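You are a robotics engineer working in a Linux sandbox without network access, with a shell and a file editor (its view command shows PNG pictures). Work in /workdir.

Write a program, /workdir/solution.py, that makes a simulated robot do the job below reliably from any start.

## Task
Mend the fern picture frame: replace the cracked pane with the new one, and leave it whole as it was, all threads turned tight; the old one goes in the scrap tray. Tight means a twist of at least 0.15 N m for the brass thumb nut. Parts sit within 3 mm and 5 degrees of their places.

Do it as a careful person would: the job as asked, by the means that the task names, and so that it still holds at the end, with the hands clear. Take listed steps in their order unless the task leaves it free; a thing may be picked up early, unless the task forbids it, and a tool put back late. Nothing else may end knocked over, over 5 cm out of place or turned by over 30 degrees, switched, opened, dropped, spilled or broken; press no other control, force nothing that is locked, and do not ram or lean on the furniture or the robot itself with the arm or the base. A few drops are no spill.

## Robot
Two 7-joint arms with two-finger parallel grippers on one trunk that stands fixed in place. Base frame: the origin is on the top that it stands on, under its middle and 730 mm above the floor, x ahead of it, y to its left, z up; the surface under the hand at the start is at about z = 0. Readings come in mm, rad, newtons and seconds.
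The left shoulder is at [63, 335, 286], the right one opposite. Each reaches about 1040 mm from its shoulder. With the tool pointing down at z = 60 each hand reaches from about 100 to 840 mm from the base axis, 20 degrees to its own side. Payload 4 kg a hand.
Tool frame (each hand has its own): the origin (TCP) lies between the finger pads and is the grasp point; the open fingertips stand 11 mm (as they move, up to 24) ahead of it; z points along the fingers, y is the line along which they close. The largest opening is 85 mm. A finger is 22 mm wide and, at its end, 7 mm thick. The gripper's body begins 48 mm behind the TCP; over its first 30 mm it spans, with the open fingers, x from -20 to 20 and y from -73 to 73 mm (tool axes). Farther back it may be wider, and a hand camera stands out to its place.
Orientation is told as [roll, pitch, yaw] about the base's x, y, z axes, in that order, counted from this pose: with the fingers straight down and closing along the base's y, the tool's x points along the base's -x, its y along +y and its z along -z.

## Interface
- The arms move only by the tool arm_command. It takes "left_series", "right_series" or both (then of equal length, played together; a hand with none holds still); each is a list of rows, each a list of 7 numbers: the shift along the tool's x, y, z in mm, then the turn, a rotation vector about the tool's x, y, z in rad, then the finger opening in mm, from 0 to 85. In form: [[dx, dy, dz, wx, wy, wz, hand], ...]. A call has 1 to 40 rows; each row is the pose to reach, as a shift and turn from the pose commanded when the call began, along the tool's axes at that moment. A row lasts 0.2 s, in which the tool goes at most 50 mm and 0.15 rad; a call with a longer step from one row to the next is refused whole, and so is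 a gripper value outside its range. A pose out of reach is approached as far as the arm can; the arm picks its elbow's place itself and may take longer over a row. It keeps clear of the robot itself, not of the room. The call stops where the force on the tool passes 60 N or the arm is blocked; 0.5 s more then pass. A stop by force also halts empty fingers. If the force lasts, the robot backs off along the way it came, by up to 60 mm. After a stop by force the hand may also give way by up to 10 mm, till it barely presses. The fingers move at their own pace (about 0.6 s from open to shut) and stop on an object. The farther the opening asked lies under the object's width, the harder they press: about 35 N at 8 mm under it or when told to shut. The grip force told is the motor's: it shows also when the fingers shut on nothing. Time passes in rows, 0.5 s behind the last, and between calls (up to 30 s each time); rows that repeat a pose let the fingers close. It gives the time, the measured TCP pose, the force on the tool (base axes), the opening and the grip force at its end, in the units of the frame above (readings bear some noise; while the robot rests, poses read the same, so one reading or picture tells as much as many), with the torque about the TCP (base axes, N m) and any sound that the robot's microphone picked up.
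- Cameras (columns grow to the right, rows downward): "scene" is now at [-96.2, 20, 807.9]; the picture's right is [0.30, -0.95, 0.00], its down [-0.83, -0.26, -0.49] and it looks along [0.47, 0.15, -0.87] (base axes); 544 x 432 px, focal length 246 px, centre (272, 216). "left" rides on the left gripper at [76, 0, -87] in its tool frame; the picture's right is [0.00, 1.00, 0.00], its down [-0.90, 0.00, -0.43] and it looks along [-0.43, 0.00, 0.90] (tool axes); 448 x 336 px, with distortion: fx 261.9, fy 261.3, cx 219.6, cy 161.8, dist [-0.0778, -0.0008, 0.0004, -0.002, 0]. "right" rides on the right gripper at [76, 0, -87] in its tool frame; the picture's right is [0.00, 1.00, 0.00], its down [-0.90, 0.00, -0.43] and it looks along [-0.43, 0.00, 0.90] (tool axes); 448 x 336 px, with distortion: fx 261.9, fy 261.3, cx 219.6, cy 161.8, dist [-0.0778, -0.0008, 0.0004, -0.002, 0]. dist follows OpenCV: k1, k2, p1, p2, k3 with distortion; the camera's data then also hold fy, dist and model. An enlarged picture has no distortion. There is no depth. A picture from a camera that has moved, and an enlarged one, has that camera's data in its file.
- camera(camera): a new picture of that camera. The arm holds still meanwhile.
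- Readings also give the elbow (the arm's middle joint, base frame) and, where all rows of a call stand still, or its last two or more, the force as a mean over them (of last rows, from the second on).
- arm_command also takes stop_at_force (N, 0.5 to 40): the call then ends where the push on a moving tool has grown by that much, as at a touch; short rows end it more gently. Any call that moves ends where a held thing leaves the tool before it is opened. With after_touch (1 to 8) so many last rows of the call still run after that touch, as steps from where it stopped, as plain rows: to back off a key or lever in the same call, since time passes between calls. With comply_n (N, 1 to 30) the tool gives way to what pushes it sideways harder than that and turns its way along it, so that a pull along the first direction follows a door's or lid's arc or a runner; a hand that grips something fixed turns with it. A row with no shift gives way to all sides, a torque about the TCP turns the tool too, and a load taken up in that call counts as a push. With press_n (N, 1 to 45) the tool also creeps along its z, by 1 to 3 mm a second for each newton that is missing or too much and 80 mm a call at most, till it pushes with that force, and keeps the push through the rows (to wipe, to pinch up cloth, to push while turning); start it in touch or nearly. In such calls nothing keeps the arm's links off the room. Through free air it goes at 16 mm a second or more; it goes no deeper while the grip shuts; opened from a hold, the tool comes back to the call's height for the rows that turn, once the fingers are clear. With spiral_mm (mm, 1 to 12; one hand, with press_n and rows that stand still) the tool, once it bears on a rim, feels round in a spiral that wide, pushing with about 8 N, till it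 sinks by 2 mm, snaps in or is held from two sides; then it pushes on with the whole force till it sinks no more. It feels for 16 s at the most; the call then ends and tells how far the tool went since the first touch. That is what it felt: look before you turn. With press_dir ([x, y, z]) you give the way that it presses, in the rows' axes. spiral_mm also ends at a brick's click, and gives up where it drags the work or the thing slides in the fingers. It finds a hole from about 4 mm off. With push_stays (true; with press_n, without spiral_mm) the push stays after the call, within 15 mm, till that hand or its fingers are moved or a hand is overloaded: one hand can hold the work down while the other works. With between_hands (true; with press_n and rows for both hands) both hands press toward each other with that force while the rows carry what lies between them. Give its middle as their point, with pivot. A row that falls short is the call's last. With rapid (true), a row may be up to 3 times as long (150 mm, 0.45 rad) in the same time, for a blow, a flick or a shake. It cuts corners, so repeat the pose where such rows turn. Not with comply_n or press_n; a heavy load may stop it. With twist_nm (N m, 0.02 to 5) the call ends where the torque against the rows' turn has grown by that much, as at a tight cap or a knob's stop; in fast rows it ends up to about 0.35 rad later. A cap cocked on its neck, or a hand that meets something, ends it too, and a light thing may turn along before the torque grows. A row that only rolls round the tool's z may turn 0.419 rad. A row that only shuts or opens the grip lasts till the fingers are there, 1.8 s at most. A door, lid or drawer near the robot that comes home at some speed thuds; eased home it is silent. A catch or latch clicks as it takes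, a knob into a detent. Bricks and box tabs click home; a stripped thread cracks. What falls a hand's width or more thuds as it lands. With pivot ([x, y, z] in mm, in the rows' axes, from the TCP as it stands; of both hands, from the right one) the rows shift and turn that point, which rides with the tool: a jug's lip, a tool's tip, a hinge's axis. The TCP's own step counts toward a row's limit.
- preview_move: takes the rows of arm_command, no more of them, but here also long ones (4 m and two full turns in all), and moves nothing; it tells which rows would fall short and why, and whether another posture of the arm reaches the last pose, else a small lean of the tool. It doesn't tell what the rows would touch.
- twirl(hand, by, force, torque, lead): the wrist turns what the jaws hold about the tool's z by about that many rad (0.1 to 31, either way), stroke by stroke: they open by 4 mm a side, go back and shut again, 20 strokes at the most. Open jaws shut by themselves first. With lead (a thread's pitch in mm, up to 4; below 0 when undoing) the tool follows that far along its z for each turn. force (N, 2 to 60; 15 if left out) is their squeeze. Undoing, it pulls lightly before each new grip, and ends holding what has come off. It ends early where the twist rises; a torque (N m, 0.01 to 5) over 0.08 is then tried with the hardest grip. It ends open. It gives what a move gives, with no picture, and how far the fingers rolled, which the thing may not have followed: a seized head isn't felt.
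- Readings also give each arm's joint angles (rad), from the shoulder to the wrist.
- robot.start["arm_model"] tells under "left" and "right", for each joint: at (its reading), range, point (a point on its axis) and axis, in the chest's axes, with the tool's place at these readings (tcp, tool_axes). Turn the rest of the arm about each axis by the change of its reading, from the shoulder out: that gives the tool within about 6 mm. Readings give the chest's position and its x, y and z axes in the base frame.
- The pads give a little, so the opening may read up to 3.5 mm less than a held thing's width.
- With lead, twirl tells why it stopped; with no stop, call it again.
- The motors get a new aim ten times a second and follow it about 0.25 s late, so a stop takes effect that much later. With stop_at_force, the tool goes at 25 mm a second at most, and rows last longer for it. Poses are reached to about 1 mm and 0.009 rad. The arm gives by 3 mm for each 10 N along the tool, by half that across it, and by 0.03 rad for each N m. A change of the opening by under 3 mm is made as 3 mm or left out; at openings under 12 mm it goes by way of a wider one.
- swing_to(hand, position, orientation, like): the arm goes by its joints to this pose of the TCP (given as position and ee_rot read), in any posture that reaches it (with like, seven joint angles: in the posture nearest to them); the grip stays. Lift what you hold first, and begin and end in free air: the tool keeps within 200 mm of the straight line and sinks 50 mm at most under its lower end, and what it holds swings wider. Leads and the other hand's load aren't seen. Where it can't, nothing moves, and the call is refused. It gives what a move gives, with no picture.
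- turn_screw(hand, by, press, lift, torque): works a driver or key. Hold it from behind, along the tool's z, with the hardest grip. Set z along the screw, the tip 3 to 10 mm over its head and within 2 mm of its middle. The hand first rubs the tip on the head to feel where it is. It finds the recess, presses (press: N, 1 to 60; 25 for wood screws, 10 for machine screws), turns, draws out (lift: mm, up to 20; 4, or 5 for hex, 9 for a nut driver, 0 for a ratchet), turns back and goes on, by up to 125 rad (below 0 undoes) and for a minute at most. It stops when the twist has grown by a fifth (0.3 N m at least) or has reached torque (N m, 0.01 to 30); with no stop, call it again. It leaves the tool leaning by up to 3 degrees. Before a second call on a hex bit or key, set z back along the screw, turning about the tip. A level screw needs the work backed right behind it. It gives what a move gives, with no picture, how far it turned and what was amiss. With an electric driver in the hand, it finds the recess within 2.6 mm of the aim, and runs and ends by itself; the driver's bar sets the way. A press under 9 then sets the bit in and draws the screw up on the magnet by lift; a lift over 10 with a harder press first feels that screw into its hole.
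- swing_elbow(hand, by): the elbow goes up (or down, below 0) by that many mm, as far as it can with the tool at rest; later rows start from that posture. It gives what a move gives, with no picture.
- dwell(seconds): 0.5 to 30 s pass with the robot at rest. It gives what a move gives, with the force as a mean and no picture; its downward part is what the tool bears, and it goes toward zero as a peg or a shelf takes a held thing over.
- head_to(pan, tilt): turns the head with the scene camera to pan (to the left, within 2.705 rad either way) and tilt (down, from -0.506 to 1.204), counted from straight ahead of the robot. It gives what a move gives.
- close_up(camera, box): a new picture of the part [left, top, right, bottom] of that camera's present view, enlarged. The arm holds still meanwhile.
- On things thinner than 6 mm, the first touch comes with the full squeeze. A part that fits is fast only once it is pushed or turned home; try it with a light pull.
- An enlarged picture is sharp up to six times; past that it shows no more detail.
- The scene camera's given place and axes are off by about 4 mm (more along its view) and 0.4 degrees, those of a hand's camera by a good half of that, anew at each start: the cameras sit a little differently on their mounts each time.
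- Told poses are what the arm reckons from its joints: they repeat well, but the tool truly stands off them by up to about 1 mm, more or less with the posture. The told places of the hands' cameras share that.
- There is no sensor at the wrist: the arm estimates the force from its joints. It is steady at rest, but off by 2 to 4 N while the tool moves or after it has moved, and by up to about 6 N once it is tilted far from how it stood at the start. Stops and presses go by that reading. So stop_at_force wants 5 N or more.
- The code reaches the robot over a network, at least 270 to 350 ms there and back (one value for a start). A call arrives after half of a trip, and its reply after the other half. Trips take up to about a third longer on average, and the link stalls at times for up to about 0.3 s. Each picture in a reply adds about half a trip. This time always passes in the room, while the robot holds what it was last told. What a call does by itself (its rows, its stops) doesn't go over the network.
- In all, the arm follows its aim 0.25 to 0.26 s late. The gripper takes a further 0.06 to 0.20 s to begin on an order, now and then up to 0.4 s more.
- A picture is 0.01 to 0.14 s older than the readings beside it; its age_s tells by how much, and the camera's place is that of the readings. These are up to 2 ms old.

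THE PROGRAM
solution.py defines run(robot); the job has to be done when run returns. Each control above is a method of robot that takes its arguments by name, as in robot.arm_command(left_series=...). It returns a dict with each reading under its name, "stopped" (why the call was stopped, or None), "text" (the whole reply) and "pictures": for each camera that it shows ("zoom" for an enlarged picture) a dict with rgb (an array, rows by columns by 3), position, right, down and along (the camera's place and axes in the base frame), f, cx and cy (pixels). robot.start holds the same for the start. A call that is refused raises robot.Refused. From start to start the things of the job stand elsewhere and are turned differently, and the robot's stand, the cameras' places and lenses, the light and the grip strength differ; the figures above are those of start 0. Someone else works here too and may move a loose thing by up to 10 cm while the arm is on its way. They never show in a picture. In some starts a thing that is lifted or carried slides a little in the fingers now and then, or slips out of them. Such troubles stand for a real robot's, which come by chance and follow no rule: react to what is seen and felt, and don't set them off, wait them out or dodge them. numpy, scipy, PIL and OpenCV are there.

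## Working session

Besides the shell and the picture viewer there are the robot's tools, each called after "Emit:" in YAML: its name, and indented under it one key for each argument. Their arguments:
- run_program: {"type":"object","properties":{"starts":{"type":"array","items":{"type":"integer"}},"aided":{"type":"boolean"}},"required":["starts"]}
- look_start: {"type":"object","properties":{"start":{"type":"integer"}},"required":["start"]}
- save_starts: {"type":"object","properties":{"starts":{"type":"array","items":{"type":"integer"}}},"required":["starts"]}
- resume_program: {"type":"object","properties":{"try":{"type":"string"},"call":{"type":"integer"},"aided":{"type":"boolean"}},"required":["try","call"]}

Start 0 reads:
time: 0.0
left_position: [446.9, 435.0, 352.6]
left_ee_rot: [0.0, -0.002, -0.002]
left_ft_force: [-0.1, 0.0, 0.1]
left_torque: [0.02, -0.01, 0.0]
left_grip_width: 85.2
left_finger_force: 0.1
left_joint angles: [0.489, 0.29, 1.031, 1.496, -0.25, 1.494, -2.597]
left_elbow: [175.0, 278.0, 687.0]
right_position: [374.4, -39.4, 349.2]
right_ee_rot: [0.002, 0.0, 0.0]
right_ft_force: [0.1, 0.3, 0.3]
right_torque: [-0.06, 0.04, 0.01]
right_grip_width: 85.2
right_finger_force: 0.1
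right_joint angles: [0.735, 0.278, -0.01, 1.395, 0.003, 1.47, 2.395]
right_elbow: [148.9, -256.8, 691.0]
chest position: [-0.2, 0.0, 285.7]
chest axes: [[1.0, -0.0004, 0.0], [0.0004, 1.0, 0.0], [0.0, 0.0, 1.0]]
head pan, tilt: [0.304, 1.052]
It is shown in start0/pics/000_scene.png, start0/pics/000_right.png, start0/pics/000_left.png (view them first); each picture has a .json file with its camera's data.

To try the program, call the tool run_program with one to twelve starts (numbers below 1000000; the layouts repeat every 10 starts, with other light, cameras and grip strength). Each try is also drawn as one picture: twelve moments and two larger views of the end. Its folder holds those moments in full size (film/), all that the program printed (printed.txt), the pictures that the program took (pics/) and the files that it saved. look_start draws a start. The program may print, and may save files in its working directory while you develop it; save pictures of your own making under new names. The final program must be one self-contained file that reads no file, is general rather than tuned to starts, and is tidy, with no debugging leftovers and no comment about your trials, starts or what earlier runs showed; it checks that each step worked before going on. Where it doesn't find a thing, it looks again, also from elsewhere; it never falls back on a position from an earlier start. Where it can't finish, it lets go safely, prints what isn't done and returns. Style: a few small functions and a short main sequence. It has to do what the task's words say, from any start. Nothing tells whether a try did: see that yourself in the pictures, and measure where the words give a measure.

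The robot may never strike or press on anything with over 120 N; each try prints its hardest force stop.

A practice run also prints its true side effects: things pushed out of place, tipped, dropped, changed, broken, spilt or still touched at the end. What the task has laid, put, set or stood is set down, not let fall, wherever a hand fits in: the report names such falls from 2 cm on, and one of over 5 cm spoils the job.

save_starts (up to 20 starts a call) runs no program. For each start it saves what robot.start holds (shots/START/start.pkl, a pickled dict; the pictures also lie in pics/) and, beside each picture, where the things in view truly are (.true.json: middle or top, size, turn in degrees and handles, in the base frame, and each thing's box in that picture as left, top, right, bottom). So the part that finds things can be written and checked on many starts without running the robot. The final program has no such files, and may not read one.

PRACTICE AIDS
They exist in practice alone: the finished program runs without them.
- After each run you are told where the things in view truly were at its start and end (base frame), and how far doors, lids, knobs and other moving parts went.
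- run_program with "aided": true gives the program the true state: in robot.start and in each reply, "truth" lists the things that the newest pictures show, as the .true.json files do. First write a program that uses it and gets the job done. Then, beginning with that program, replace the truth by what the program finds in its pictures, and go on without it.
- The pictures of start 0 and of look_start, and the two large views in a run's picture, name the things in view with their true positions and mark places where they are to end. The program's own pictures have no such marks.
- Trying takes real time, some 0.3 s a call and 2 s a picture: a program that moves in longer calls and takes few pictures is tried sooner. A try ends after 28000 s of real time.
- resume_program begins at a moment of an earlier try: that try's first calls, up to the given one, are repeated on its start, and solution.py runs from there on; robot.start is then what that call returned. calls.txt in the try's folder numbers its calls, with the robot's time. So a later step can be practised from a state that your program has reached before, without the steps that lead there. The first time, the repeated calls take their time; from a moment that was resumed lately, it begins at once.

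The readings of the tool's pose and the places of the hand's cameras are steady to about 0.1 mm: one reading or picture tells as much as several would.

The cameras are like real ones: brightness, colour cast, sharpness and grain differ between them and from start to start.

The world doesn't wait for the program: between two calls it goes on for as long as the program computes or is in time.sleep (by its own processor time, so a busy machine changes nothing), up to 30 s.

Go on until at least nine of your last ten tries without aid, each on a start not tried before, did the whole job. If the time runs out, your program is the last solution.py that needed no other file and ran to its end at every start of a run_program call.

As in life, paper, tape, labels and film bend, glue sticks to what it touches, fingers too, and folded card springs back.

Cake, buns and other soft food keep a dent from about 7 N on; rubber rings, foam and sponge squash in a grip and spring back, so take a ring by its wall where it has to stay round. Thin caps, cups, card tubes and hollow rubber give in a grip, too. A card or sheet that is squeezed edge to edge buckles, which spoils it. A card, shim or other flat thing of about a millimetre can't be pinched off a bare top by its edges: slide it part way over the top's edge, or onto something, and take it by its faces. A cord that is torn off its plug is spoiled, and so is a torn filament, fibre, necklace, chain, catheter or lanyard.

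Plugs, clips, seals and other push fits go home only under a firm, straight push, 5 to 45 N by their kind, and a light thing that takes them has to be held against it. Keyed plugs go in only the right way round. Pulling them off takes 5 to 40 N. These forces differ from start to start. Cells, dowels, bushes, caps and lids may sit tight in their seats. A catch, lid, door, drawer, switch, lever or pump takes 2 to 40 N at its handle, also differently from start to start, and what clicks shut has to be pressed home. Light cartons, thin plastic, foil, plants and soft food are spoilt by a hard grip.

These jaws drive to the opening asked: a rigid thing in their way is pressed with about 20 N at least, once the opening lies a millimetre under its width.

```bash
cd /workdir; ls -laR . | head -50; cat start0/pics/*.json
```

```text
.:
total 16
drwxr-xr-x  4 agent agent 4096 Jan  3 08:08 .
drwxr-xr-x 22 root  root  4096 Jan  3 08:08 ..
drwxr-xr-x  2 agent agent 4096 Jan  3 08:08 pics
drwxr-xr-x  3 agent agent 4096 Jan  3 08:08 start0

./pics:
total 8
drwxr-xr-x 2 agent agent 4096 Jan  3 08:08 .
drwxr-xr-x 4 agent agent 4096 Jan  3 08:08 ..

./start0:
total 12
drwxr-xr-x 3 agent agent 4096 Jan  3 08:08 .
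drwxr-xr-x 4 agent agent 4096 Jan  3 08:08 ..
drwxr-xr-x 2 agent agent 4096 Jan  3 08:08 pics

./start0/pics:
total 892
drwxr-xr-x 2 agent agent   4096 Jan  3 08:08 .
drwxr-xr-x 3 agent agent   4096 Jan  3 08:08 ..
-rw-r--r-- 1 agent agent    268 Jan  1  1970 000_left.json
-rw-r--r-- 1 agent agent 243837 Jan  1  1970 000_left.png
-rw-r--r-- 1 agent agent    271 Jan  1  1970 000_right.json
-rw-r--r-- 1 agent agent 246633 Jan  1  1970 000_right.png
-rw-r--r-- 1 agent agent    193 Jan  1  1970 000_scene.json
-rw-r--r-- 1 agent agent 396603 Jan  1  1970 000_scene.png
{"position": [371.8, 434.9, 440.3], "right": [-0.0005, 1.0, 0.0009], "down": [0.9032, -0.0, 0.4293], "along": [0.4293, 0.001, -0.9032], "f": 261.9, "cx": 219.6, "cy": 161.8, "fy": 261.3, "dist": [-0.0778, -0.0008, 0.0004, -0.002, 0], "model": "radial", "age_s": 0.093}{"position": [298.8, -40.3, 437.3], "right": [-0.0013, 1.0, 0.0012], "down": [0.9033, 0.0006, 0.4291], "along": [0.4291, 0.0017, -0.9033], "f": 261.9, "cx": 219.6, "cy": 161.8, "fy": 261.3, "dist": [-0.0778, -0.0008, 0.0004, -0.002, 0], "model": "radial", "age_s": 0.088}{"position": [-96.2, 20.0, 807.9], "right": [0.2986, -0.9544, 0.0], "down": [-0.8294, -0.2595, -0.4948], "along": [0.4722, 0.1477, -0.869], "f": 246.5, "cx": 272.0, "cy": 216.0, "age_s": 0.119}
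```

View /workdir/start0/pics/000_scene.png

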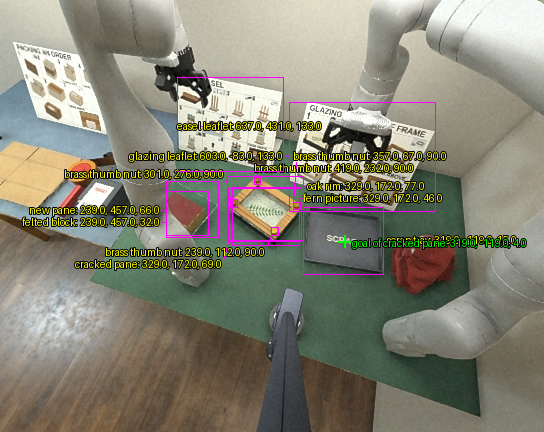

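View /workdir/start0/pics/000_right.png

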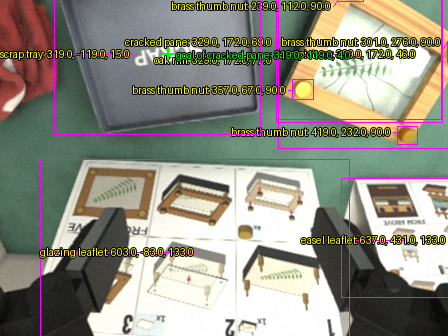

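View /workdir/start0/pics/000_left.png

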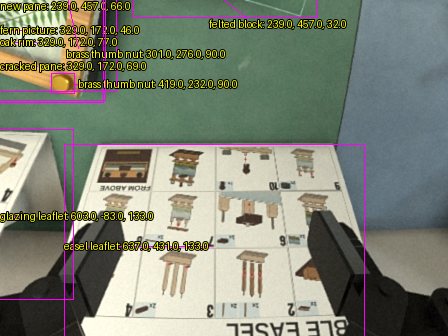

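Emit:
save_starts:
  starts: [0,1,2,3,4,5,6,7,8,9,10,11,12,13,14,15,16,17,18,19]

```text
shots/0: start.pkl, pics/000_scene.true.json, pics/000_right.true.json, pics/000_left.true.json
shots/1: start.pkl, pics/000_scene.true.json, pics/000_right.true.json, pics/000_left.true.json
shots/2: start.pkl, pics/000_scene.true.json, pics/000_right.true.json, pics/000_left.true.json
shots/3: start.pkl, pics/000_scene.true.json, pics/000_right.true.json, pics/000_left.true.json
shots/4: start.pkl, pics/000_scene.true.json, pics/000_right.true.json, pics/000_left.true.json
shots/5: start.pkl, pics/000_scene.true.json, pics/000_right.true.json, pics/000_left.true.json
shots/6: start.pkl, pics/000_scene.true.json, pics/000_right.true.json, pics/000_left.true.json
shots/7: start.pkl, pics/000_scene.true.json, pics/000_right.true.json, pics/000_left.true.json
shots/8: start.pkl, pics/000_scene.true.json, pics/000_right.true.json, pics/000_left.true.json
shots/9: start.pkl, pics/000_scene.true.json, pics/000_right.true.json, pics/000_left.true.json
shots/10: start.pkl, pics/000_scene.true.json, pics/000_right.true.json, pics/000_left.true.json
shots/11: start.pkl, pics/000_scene.true.json, pics/000_right.true.json, pics/000_left.true.json
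shots/12: start.pkl, pics/000_scene.true.json, pics/000_right.true.json, pics/000_left.true.json
shots/13: start.pkl, pics/000_scene.true.json, pics/000_right.true.json, pics/000_left.true.json
shots/14: start.pkl, pics/000_scene.true.json, pics/000_right.true.json, pics/000_left.true.json
shots/15: start.pkl, pics/000_scene.true.json, pics/000_right.true.json, pics/000_left.true.json
shots/16: start.pkl, pics/000_scene.true.json, pics/000_right.true.json, pics/000_left.true.json
shots/17: start.pkl, pics/000_scene.true.json, pics/000_right.true.json, pics/000_left.true.json
shots/18: start.pkl, pics/000_scene.true.json, pics/000_right.true.json, pics/000_left.true.json
shots/19: start.pkl, pics/000_scene.true.json, pics/000_right.true.json, pics/000_left.true.json
```

```bash
cd /workdir; ls -R shots | head -40; cat shots/0/pics/*scene.true.json; nproc; free -g; python3 -c "import cv2,scipy,numpy;print(cv2.__version__,scipy.__version__,numpy.__version__)"; python3 --version; pip list 2>/dev/null
```

```text
shots:
0
1
10
11
12
13
14
15
16
17
18
19
2
3
4
5
6
7
8
9

shots/0:
pics
start.pkl

shots/0/pics:
000_left.json
000_left.png
000_left.true.json
000_right.json
000_right.png
000_right.true.json
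000_scene.json
000_scene.png
000_scene.true.json

shots/1:
pics
start.pkl
{"time_s": 0.0, "things": [{"name": "fern picture", "centre": [329.0, 172.0, 46.0], "size": [196.0, 146.0, 91.0], "yaw": -111.0, "tilt": 0, "foot_top_z": [0.0, 91.0], "box": [232, 187, 299, 245]}, {"name": "new pane", "centre": [239.0, 457.0, 66.0], "size": [210.0, 160.0, 4.0], "yaw": -104.0, "tilt": 0, "foot_top_z": [64.0, 68.0], "box": [166, 181, 218, 237]}, {"name": "oak rim", "centre": [329.0, 172.0, 77.0], "size": [210.0, 160.0, 12.0], "yaw": -111.0, "tilt": 0, "foot_top_z": [71.0, 83.0], "box": [227, 176, 303, 240]}, {"name": "brass thumb nut", "centre": [301.0, 276.0, 90.0], "size": [23.0, 23.0, 15.0], "yaw": -111.0, "tilt": 0, "foot_top_z": [83.0, 98.0], "box": [230, 199, 237, 207]}, {"name": "brass thumb nut", "centre": [239.0, 112.0, 90.0], "size": [23.0, 23.0, 15.0], "yaw": -111.0, "tilt": 0, "foot_top_z": [83.0, 98.0], "box": [271, 227, 278, 235]}, {"name": "brass thumb nut", "centre": [419.0, 232.0, 90.0], "size": [23.0, 23.0, 15.0], "yaw": -111.0, "tilt": 0, "foot_top_z": [83.0, 98.0], "box": [254, 177, 260, 184]}, {"name": "brass thumb nut", "centre": [357.0, 67.0, 90.0], "size": [23.0, 23.0, 15.0], "yaw": -111.0, "tilt": 0, "foot_top_z": [83.0, 98.0], "box": [293, 202, 300, 209]}, {"name": "cracked pane", "centre": [329.0, 172.0, 69.0], "size": [210.0, 160.0, 4.0], "yaw": -111.0, "tilt": 0, "foot_top_z": [67.0, 71.0], "box": [228, 188, 301, 241]}, {"name": "scrap", "top": [319.0, -119.0, 4.0], "size": [254.0, 204.0], "yaw": -82.0}, {"name": "easel leaflet", "centre": [637.0, 431.0, 133.0], "size": [420.0, 193.0, 265.0], "yaw": -90.0, "tilt": 0, "foot_top_z": [0.0, 265.0], "box": [177, 77, 283, 171]}, {"name": "glazing leaflet", "centre": [603.0, -83.0, 133.0], "size": [420.0, 193.0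, 265.0], "yaw": -93.0, "tilt": 0, "foot_top_z": [0.0, 265.0], "box": [289, 102, 435, 211]}, {"name": "scrap tray", "centre": [319.0, -119.0, 15.0], "size": [260.0, 210.0, 30.0], "yaw": -82.0, "tilt": 0, "foot_top_z": [0.0, 30.0], "box": [303, 207, 383, 274]}, {"name": "felted block", "centre": [239.0, 457.0, 32.0], "size": [140.0, 90.0, 64.0], "yaw": -104.0, "tilt": 0, "foot_top_z": [0.0, 64.0], "box": [166, 191, 208, 235]}]}2
               total        used        free      shared  buff/cache   available
Mem:               3           0           3           0           0           3
Swap:              0           0           0
4.12.0 1.16.1 2.3.5
Python 3.13.15
```

```bash
cd /workdir; cat > tab.py <<'E'
import json,pickle
for s in range(20):
    th={}
    L=[]
    for c in ('scene','left','right'):
        for t in json.load(open(f'shots/{s}/pics/000_{c}.true.json'))['things']:
            k=(t['name'],tuple(t.get('centre',t.get('top'))))
            th[k]=t
    st=pickle.load(open(f'shots/{s}/start.pkl','rb'))
    print('==',s,st['left_position'],st['right_position'],st['head pan, tilt'],st['chest position'],st['left_ee_rot'],st['right_ee_rot'])
    for k,t in sorted(th.items()):
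        print('   ',k,t['size'],t['yaw'],t.get('foot_top_z'))
E
python3 tab.py | head -190; python3 -c "
import pickle
st=pickle.load(open('shots/0/start.pkl','rb'))
for k,v in st.items():
    if k!='pictures': print(k,':',v)
print({k:{a:b for a,b in v.items() if a!='rgb'} for k,v in st['pictures'].items()})
"
python3 -c "
from PIL import Image
W=Image.new('RGB',(544*3,432*4))
for s in range(12):
    W.paste(Image.open(f'shots/{s}/pics/000_scene.png'),(544*(s%3),432*(s//3)))
W.save('m.png')"
```

```text
== 0 [446.9, 435.0, 352.6] [374.4, -39.4, 349.2] [0.304, 1.052] [-0.2, 0.0, 285.7] [0.0, -0.002, -0.002] [0.002, 0.0, 0.0]
    ('brass thumb nut', (239.0, 112.0, 90.0)) [23.0, 23.0, 15.0] -111.0 [83.0, 98.0]
    ('brass thumb nut', (301.0, 276.0, 90.0)) [23.0, 23.0, 15.0] -111.0 [83.0, 98.0]
    ('brass thumb nut', (357.0, 67.0, 90.0)) [23.0, 23.0, 15.0] -111.0 [83.0, 98.0]
    ('brass thumb nut', (419.0, 232.0, 90.0)) [23.0, 23.0, 15.0] -111.0 [83.0, 98.0]
    ('cracked pane', (329.0, 172.0, 69.0)) [210.0, 160.0, 4.0] -111.0 [67.0, 71.0]
    ('easel leaflet', (637.0, 431.0, 133.0)) [420.0, 193.0, 265.0] -90.0 [0.0, 265.0]
    ('felted block', (239.0, 457.0, 32.0)) [140.0, 90.0, 64.0] -104.0 [0.0, 64.0]
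    ('fern picture', (329.0, 172.0, 46.0)) [196.0, 146.0, 91.0] -111.0 [0.0, 91.0]
    ('glazing leaflet', (603.0, -83.0, 133.0)) [420.0, 193.0, 265.0] -93.0 [0.0, 265.0]
    ('new pane', (239.0, 457.0, 66.0)) [210.0, 160.0, 4.0] -104.0 [64.0, 68.0]
    ('oak rim', (329.0, 172.0, 77.0)) [210.0, 160.0, 12.0] -111.0 [71.0, 83.0]
    ('scrap', (319.0, -119.0, 4.0)) [254.0, 204.0] -82.0 None
    ('scrap tray', (319.0, -119.0, 15.0)) [260.0, 210.0, 30.0] -82.0 [0.0, 30.0]
== 1 [472.6, 547.0, 306.8] [375.5, 20.7, 262.4] [0.358, 1.096] [0.0, -0.0, 285.9] [0.0, 0.0, 0.0] [-0.003, 0.0, 0.003]
    ('brass thumb nut', (195.0, 168.0, 90.0)) [23.0, 23.0, 15.0] -117.0 [83.0, 98.0]
    ('brass thumb nut', (275.0, 324.0, 90.0)) [23.0, 23.0, 15.0] -117.0 [83.0, 98.0]
    ('brass thumb nut', (307.0, 110.0, 90.0)) [23.0, 23.0, 15.0] -117.0 [83.0, 98.0]
    ('brass thumb nut', (387.0, 267.0, 90.0)) [23.0, 23.0, 15.0] -117.0 [83.0, 98.0]
    ('cracked pane', (291.0, 217.0, 69.0)) [210.0, 160.0, 4.0] -117.0 [67.0, 71.0]
    ('easel leaflet', (637.0, 431.0, 133.0)) [420.0, 193.0, 265.0] -90.0 [0.0, 265.0]
    ('felted block', (312.0, 544.0, 32.0)) [140.0, 90.0, 64.0] -93.0 [0.0, 64.0]
    ('fern picture', (291.0, 217.0, 46.0)) [196.0, 146.0, 91.0] -117.0 [0.0, 91.0]
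    ('glazing leaflet', (631.0, -40.0, 133.0)) [420.0, 193.0, 265.0] -89.0 [0.0, 265.0]
    ('label feeder', (209.0, 761.0, 38.0)) [120.0, 118.0, 75.0] -90.0 [0.0, 75.0]
    ('new pane', (312.0, 544.0, 66.0)) [210.0, 160.0, 4.0] -93.0 [64.0, 68.0]
    ('oak rim', (291.0, 217.0, 77.0)) [210.0, 160.0, 12.0] -117.0 [71.0, 83.0]
    ('scrap', (334.0, -97.0, 4.0)) [254.0, 204.0] -117.0 None
    ('scrap tray', (334.0, -97.0, 15.0)) [260.0, 210.0, 30.0] -117.0 [0.0, 30.0]
    ('shipping label', (183.0, 761.0, 75.0)) [76.0, 114.0, 0.0] -90.0 [75.0, 76.0]
== 2 [367.1, 563.6, 348.1] [376.4, 8.1, 271.7] [0.414, 1.021] [0.0, 0.0, 285.8] [-0.001, 0.0, -0.002] [0.0, 0.002, -0.002]
    ('brass thumb nut', (162.0, 159.0, 90.0)) [23.0, 23.0, 15.0] -111.0 [83.0, 98.0]
    ('brass thumb nut', (227.0, 323.0, 90.0)) [23.0, 23.0, 15.0] -111.0 [83.0, 98.0]
    ('brass thumb nut', (280.0, 113.0, 90.0)) [23.0, 23.0, 15.0] -111.0 [83.0, 98.0]
    ('brass thumb nut', (344.0, 277.0, 90.0)) [23.0, 23.0, 15.0] -111.0 [83.0, 98.0]
    ('cracked pane', (253.0, 218.0, 69.0)) [210.0, 160.0, 4.0] -111.0 [67.0, 71.0]
    ('easel leaflet', (637.0, 431.0, 133.0)) [420.0, 193.0, 265.0] -90.0 [0.0, 265.0]
    ('felted block', (286.0, 538.0, 32.0)) [140.0, 90.0, 64.0] -95.0 [0.0, 64.0]
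    ('fern picture', (253.0, 218.0, 46.0)) [196.0, 146.0, 91.0] -111.0 [0.0, 91.0]
    ('glazing leaflet', (554.0, -122.0, 133.0)) [420.0, 193.0, 265.0] -90.0 [0.0, 265.0]
    ('label feeder', (209.0, 761.0, 38.0)) [120.0, 118.0, 75.0] -90.0 [0.0, 75.0]
    ('new pane', (286.0, 538.0, 66.0)) [210.0, 160.0, 4.0] -95.0 [64.0, 68.0]
    ('oak rim', (253.0, 218.0, 77.0)) [210.0, 160.0, 12.0] -111.0 [71.0, 83.0]
    ('scrap', (331.0, -53.0, 4.0)) [254.0, 204.0] -91.0 None
    ('scrap tray', (331.0, -53.0, 15.0)) [260.0, 210.0, 30.0] -91.0 [0.0, 30.0]
    ('shipping label', (183.0, 761.0, 75.0)) [76.0, 114.0, 0.0] -90.0 [75.0, 76.0]
== 3 [510.5, 430.3, 313.1] [376.3, 6.6, 274.6] [0.271, 1.094] [-0.0, 0.1, 285.9] [0.0, 0.0, 0.0] [0.0, 0.0, 0.0]
    ('brass thumb nut', (237.0, 239.0, 90.0)) [23.0, 23.0, 15.0] -66.0 [83.0, 98.0]
    ('brass thumb nut', (310.0, 79.0, 90.0)) [23.0, 23.0, 15.0] -66.0 [83.0, 98.0]
    ('brass thumb nut', (352.0, 291.0, 90.0)) [23.0, 23.0, 15.0] -66.0 [83.0, 98.0]
    ('brass thumb nut', (424.0, 131.0, 90.0)) [23.0, 23.0, 15.0] -66.0 [83.0, 98.0]
    ('cracked pane', (331.0, 185.0, 69.0)) [210.0, 160.0, 4.0] -66.0 [67.0, 71.0]
    ('easel leaflet', (637.0, 431.0, 133.0)) [420.0, 193.0, 265.0] -90.0 [0.0, 265.0]
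    ('felted block', (221.0, 462.0, 32.0)) [140.0, 90.0, 64.0] -87.0 [0.0, 64.0]
    ('fern picture', (331.0, 185.0, 46.0)) [196.0, 146.0, 91.0] -66.0 [0.0, 91.0]
    ('glazing leaflet', (599.0, -54.0, 133.0)) [420.0, 193.0, 265.0] -88.0 [0.0, 265.0]
    ('new pane', (221.0, 462.0, 66.0)) [210.0, 160.0, 4.0] -87.0 [64.0, 68.0]
    ('oak rim', (331.0, 185.0, 77.0)) [210.0, 160.0, 12.0] -66.0 [71.0, 83.0]
    ('scrap', (308.0, -119.0, 4.0)) [254.0, 204.0] -78.0 None
    ('scrap tray', (308.0, -119.0, 15.0)) [260.0, 210.0, 30.0] -78.0 [0.0, 30.0]
== 4 [503.1, 520.3, 282.9] [371.0, 61.0, 295.0] [0.4, 1.082] [0.1, 0.1, 285.7] [0.0, 0.0, -0.002] [0.0, 0.0, -0.002]
    ('brass thumb nut', (118.0, 101.0, 90.0)) [23.0, 23.0, 15.0] -104.0 [83.0, 98.0]
    ('brass thumb nut', (159.0, 272.0, 90.0)) [23.0, 23.0, 15.0] -104.0 [83.0, 98.0]
    ('brass thumb nut', (240.0, 71.0, 90.0)) [23.0, 23.0, 15.0] -104.0 [83.0, 98.0]
    ('brass thumb nut', (282.0, 242.0, 90.0)) [23.0, 23.0, 15.0] -104.0 [83.0, 98.0]
    ('cracked pane', (200.0, 172.0, 69.0)) [210.0, 160.0, 4.0] -104.0 [67.0, 71.0]
    ('easel leaflet', (637.0, 431.0, 133.0)) [420.0, 193.0, 265.0] -90.0 [0.0, 265.0]
    ('felted block', (281.0, 525.0, 32.0)) [140.0, 90.0, 64.0] -61.0 [0.0, 64.0]
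    ('fern picture', (200.0, 172.0, 46.0)) [196.0, 146.0, 91.0] -104.0 [0.0, 91.0]
    ('glazing leaflet', (586.0, -143.0, 133.0)) [420.0, 193.0, 265.0] -77.0 [0.0, 265.0]
    ('label feeder', (209.0, 761.0, 38.0)) [120.0, 118.0, 75.0] -90.0 [0.0, 75.0]
    ('new pane', (281.0, 525.0, 66.0)) [210.0, 160.0, 4.0] -61.0 [64.0, 68.0]
    ('oak rim', (200.0, 172.0, 77.0)) [210.0, 160.0, 12.0] -104.0 [71.0, 83.0]
    ('scrap', (321.0, -101.0, 4.0)) [254.0, 204.0] -90.0 None
    ('scrap tray', (321.0, -101.0, 15.0)) [260.0, 210.0, 30.0] -90.0 [0.0, 30.0]
== 5 [446.4, 605.9, 262.2] [498.3, -335.3, 262.0] [0.466, 1.201] [-0.2, 0.1, 285.8] [0.0, 0.0, -0.001] [0.0, 0.002, 0.0]
    ('brass thumb nut', (127.0, 279.0, 90.0)) [23.0, 23.0, 15.0] -88.0 [83.0, 98.0]
    ('brass thumb nut', (132.0, 103.0, 90.0)) [23.0, 23.0, 15.0] -88.0 [83.0, 98.0]
    ('brass thumb nut', (253.0, 283.0, 90.0)) [23.0, 23.0, 15.0] -88.0 [83.0, 98.0]
    ('brass thumb nut', (258.0, 107.0, 90.0)) [23.0, 23.0, 15.0] -88.0 [83.0, 98.0]
    ('cracked pane', (192.0, 193.0, 69.0)) [210.0, 160.0, 4.0] -88.0 [67.0, 71.0]
    ('easel leaflet', (637.0, 431.0, 133.0)) [420.0, 193.0, 265.0] -90.0 [0.0, 265.0]
    ('felted block', (271.0, 465.0, 32.0)) [140.0, 90.0, 64.0] -75.0 [0.0, 64.0]
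    ('fern picture', (192.0, 193.0, 46.0)) [196.0, 146.0, 91.0] -88.0 [0.0, 91.0]
    ('glazing leaflet', (621.0, -24.0, 133.0)) [420.0, 193.0, 265.0] -86.0 [0.0, 265.0]
    ('label feeder', (209.0, 761.0, 38.0)) [120.0, 118.0, 75.0] -90.0 [0.0, 75.0]
    ('new pane', (271.0, 465.0, 66.0)) [210.0, 160.0, 4.0] -75.0 [64.0, 68.0]
    ('oak rim', (192.0, 193.0, 77.0)) [210.0, 160.0, 12.0] -88.0 [71.0, 83.0]
stopped : None
text : time: 0.0
left_position: [446.9, 435.0, 352.6]
left_ee_rot: [0.0, -0.002, -0.002]
left_ft_force: [-0.1, 0.0, 0.1]
left_torque: [0.02, -0.01, 0.0]
left_grip_width: 85.2
left_finger_force: 0.1
left_joint angles: [0.489, 0.29, 1.031, 1.496, -0.25, 1.494, -2.597]
left_elbow: [175.0, 278.0, 687.0]
right_position: [374.4, -39.4, 349.2]
right_ee_rot: [0.002, 0.0, 0.0]
right_ft_force: [0.1, 0.3, 0.3]
right_torque: [-0.06, 0.04, 0.01]
right_grip_width: 85.2
right_finger_force: 0.1
right_joint angles: [0.735, 0.278, -0.01, 1.395, 0.003, 1.47, 2.395]
right_elbow: [148.9, -256.8, 691.0]
chest position: [-0.2, 0.0, 285.7]
chest axes: [[1.0, -0.0004, 0.0], [0.0004, 1.0, 0.0], [0.0, 0.0, 1.0]]
head pan, tilt: [0.304, 1.052]
time : 0.0
left_position : [446.9, 435.0, 352.6]
left_ee_rot : [0.0, -0.002, -0.002]
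left_ft_force : [-0.1, 0.0, 0.1]
left_torque : [0.02, -0.01, 0.0]
left_grip_width : 85.2
left_finger_force : 0.1
left_joint angles : [0.489, 0.29, 1.031, 1.496, -0.25, 1.494, -2.597]
left_elbow : [175.0, 278.0, 687.0]
right_position : [374.4, -39.4, 349.2]
right_ee_rot : [0.002, 0.0, 0.0]
right_ft_force : [0.1, 0.3, 0.3]
right_torque : [-0.06, 0.04, 0.01]
right_grip_width : 85.2
right_finger_force : 0.1
right_joint angles : [0.735, 0.278, -0.01, 1.395, 0.003, 1.47, 2.395]
right_elbow : [148.9, -256.8, 691.0]
chest position : [-0.2, 0.0, 285.7]
chest axes : [[1.0, -0.0004, 0.0], [0.0004, 1.0, 0.0], [0.0, 0.0, 1.0]]
head pan, tilt : [0.304, 1.052]
arm_model : {'left': {'at': [0.48887, 0.29042, 1.03201, 1.49645, -0.24871, 1.49435, -2.59722], 'range': [[-3.05433, 3.05433], [-2.19911, 2.19911], [-3.05433, 3.05433], [0.03491, 2.53073], [-3.05433, 3.05433], [-2.04204, 2.04204], [-3.05433, 3.05433]], 'point': [[60.0, 330.0, -128.3], [62.5, 334.7, 0.0], [118.7, 312.1, 201.6], [175.0, 278.4, 401.6], [356.0, 380.5, 384.4], [446.5, 435.0, 376.4], [446.7, 434.9, 208.9]], 'axis': [[0.0, 0.0, -1.0], [0.4697, 0.8828, 0.0], [0.2527, -0.1345, 0.9581], [-0.485, 0.8393, 0.2457], [0.8536, 0.5154, -0.0753], [-0.5168, 0.8561, 0.0002], [0.0009, 0.0008, -1.0]], 'slides': [False, False, False, False, False, False, False], 'tcp': [446.9, 435.1, 66.9], 'tool_axes': [[-1.0, 0.0012, -0.0009], [0.0012, 1.0, 0.0008], [0.0009, 0.0008, -1.0]]}, 'right': {'at': [0.73496, 0.27733, -0.01117, 1.39417, 0.00262, 1.46904, 2.39529], 'range': [[-3.05433, 3.05433], [-2.19911, 2.19911], [-3.05433, 3.05433], [0.03491, 2.53073], [-3.05433, 3.05433], [-2.04204, 2.04204], [-3.05433, 3.05433]], 'point': [[60.0, -330.0, -128.3], [63.6, -334.0, 0.0], [110.6, -300.1, 202.4], [149.0, -256.8, 404.7], [297.0, -111.3, 383.8],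 [374.3, -39.7, 373.1], [374.3, -39.4, 205.7]], 'axis': [[0.0, 0.0, 1.0], [-0.6706, 0.7418, 0.0], [-0.2032, -0.1836, -0.9618], [-0.6785, 0.7346, 0.003], [-0.7307, -0.6753, 0.1006], [-0.6787, 0.7345, 0.0004], [-0.0005, -0.001, 1.0]], 'slides': [False, False, False, False, False, False, False], 'tcp': [374.3, -39.2, 63.6], 'tool_axes': [[-1.0, 0.0004, -0.0005], [0.0004, 1.0, 0.001], [0.0005, 0.001, -1.0]]}}
{'scene': {'position': array([-96.2,  20. , 807.9]), 'right': array([ 0.2986, -0.9544,  0.    ]), 'down': array([-0.8294, -0.2595, -0.4948]), 'along': array([ 0.4722,  0.1477, -0.869 ]), 'f': 246.5, 'cx': 272.0, 'cy': 216.0, 'age_s': 0.119}, 'right': {'position': array([298.8, -40.3, 437.3]), 'right': array([-0.0013,  1.    ,  0.0012]), 'down': array([9.033e-01, 6.000e-04, 4.291e-01]), 'along': array([ 0.4291,  0.0017, -0.9033]), 'f': 261.9, 'cx': 219.6, 'cy': 161.8, 'fy': 261.3, 'dist': array([-0.0778, -0.0008,  0.0004, -0.002 ,  0.    ]), 'model': 'radial', 'age_s': 0.088}, 'left': {'position': array([371.8, 434.9, 440.3]), 'right': array([-5.e-04,  1.e+00,  9.e-04]), 'down': array([ 0.9032, -0.    ,  0.4293]), 'along': array([ 0.4293,  0.001 , -0.9032]), 'f': 261.9, 'cx': 219.6, 'cy': 161.8, 'fy': 261.3, 'dist': array([-0.0778, -0.0008,  0.0004, -0.002 ,  0.    ]), 'model': 'radial', 'age_s': 0.093}}Traceback (most recent call last):
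  File "/workdir/tab.py", line 12, in <module>
    print('   ',k,t['size'],t['yaw'],t.get('foot_top_z'))
                  ~^^^^^^^^
KeyError: 'size'
```

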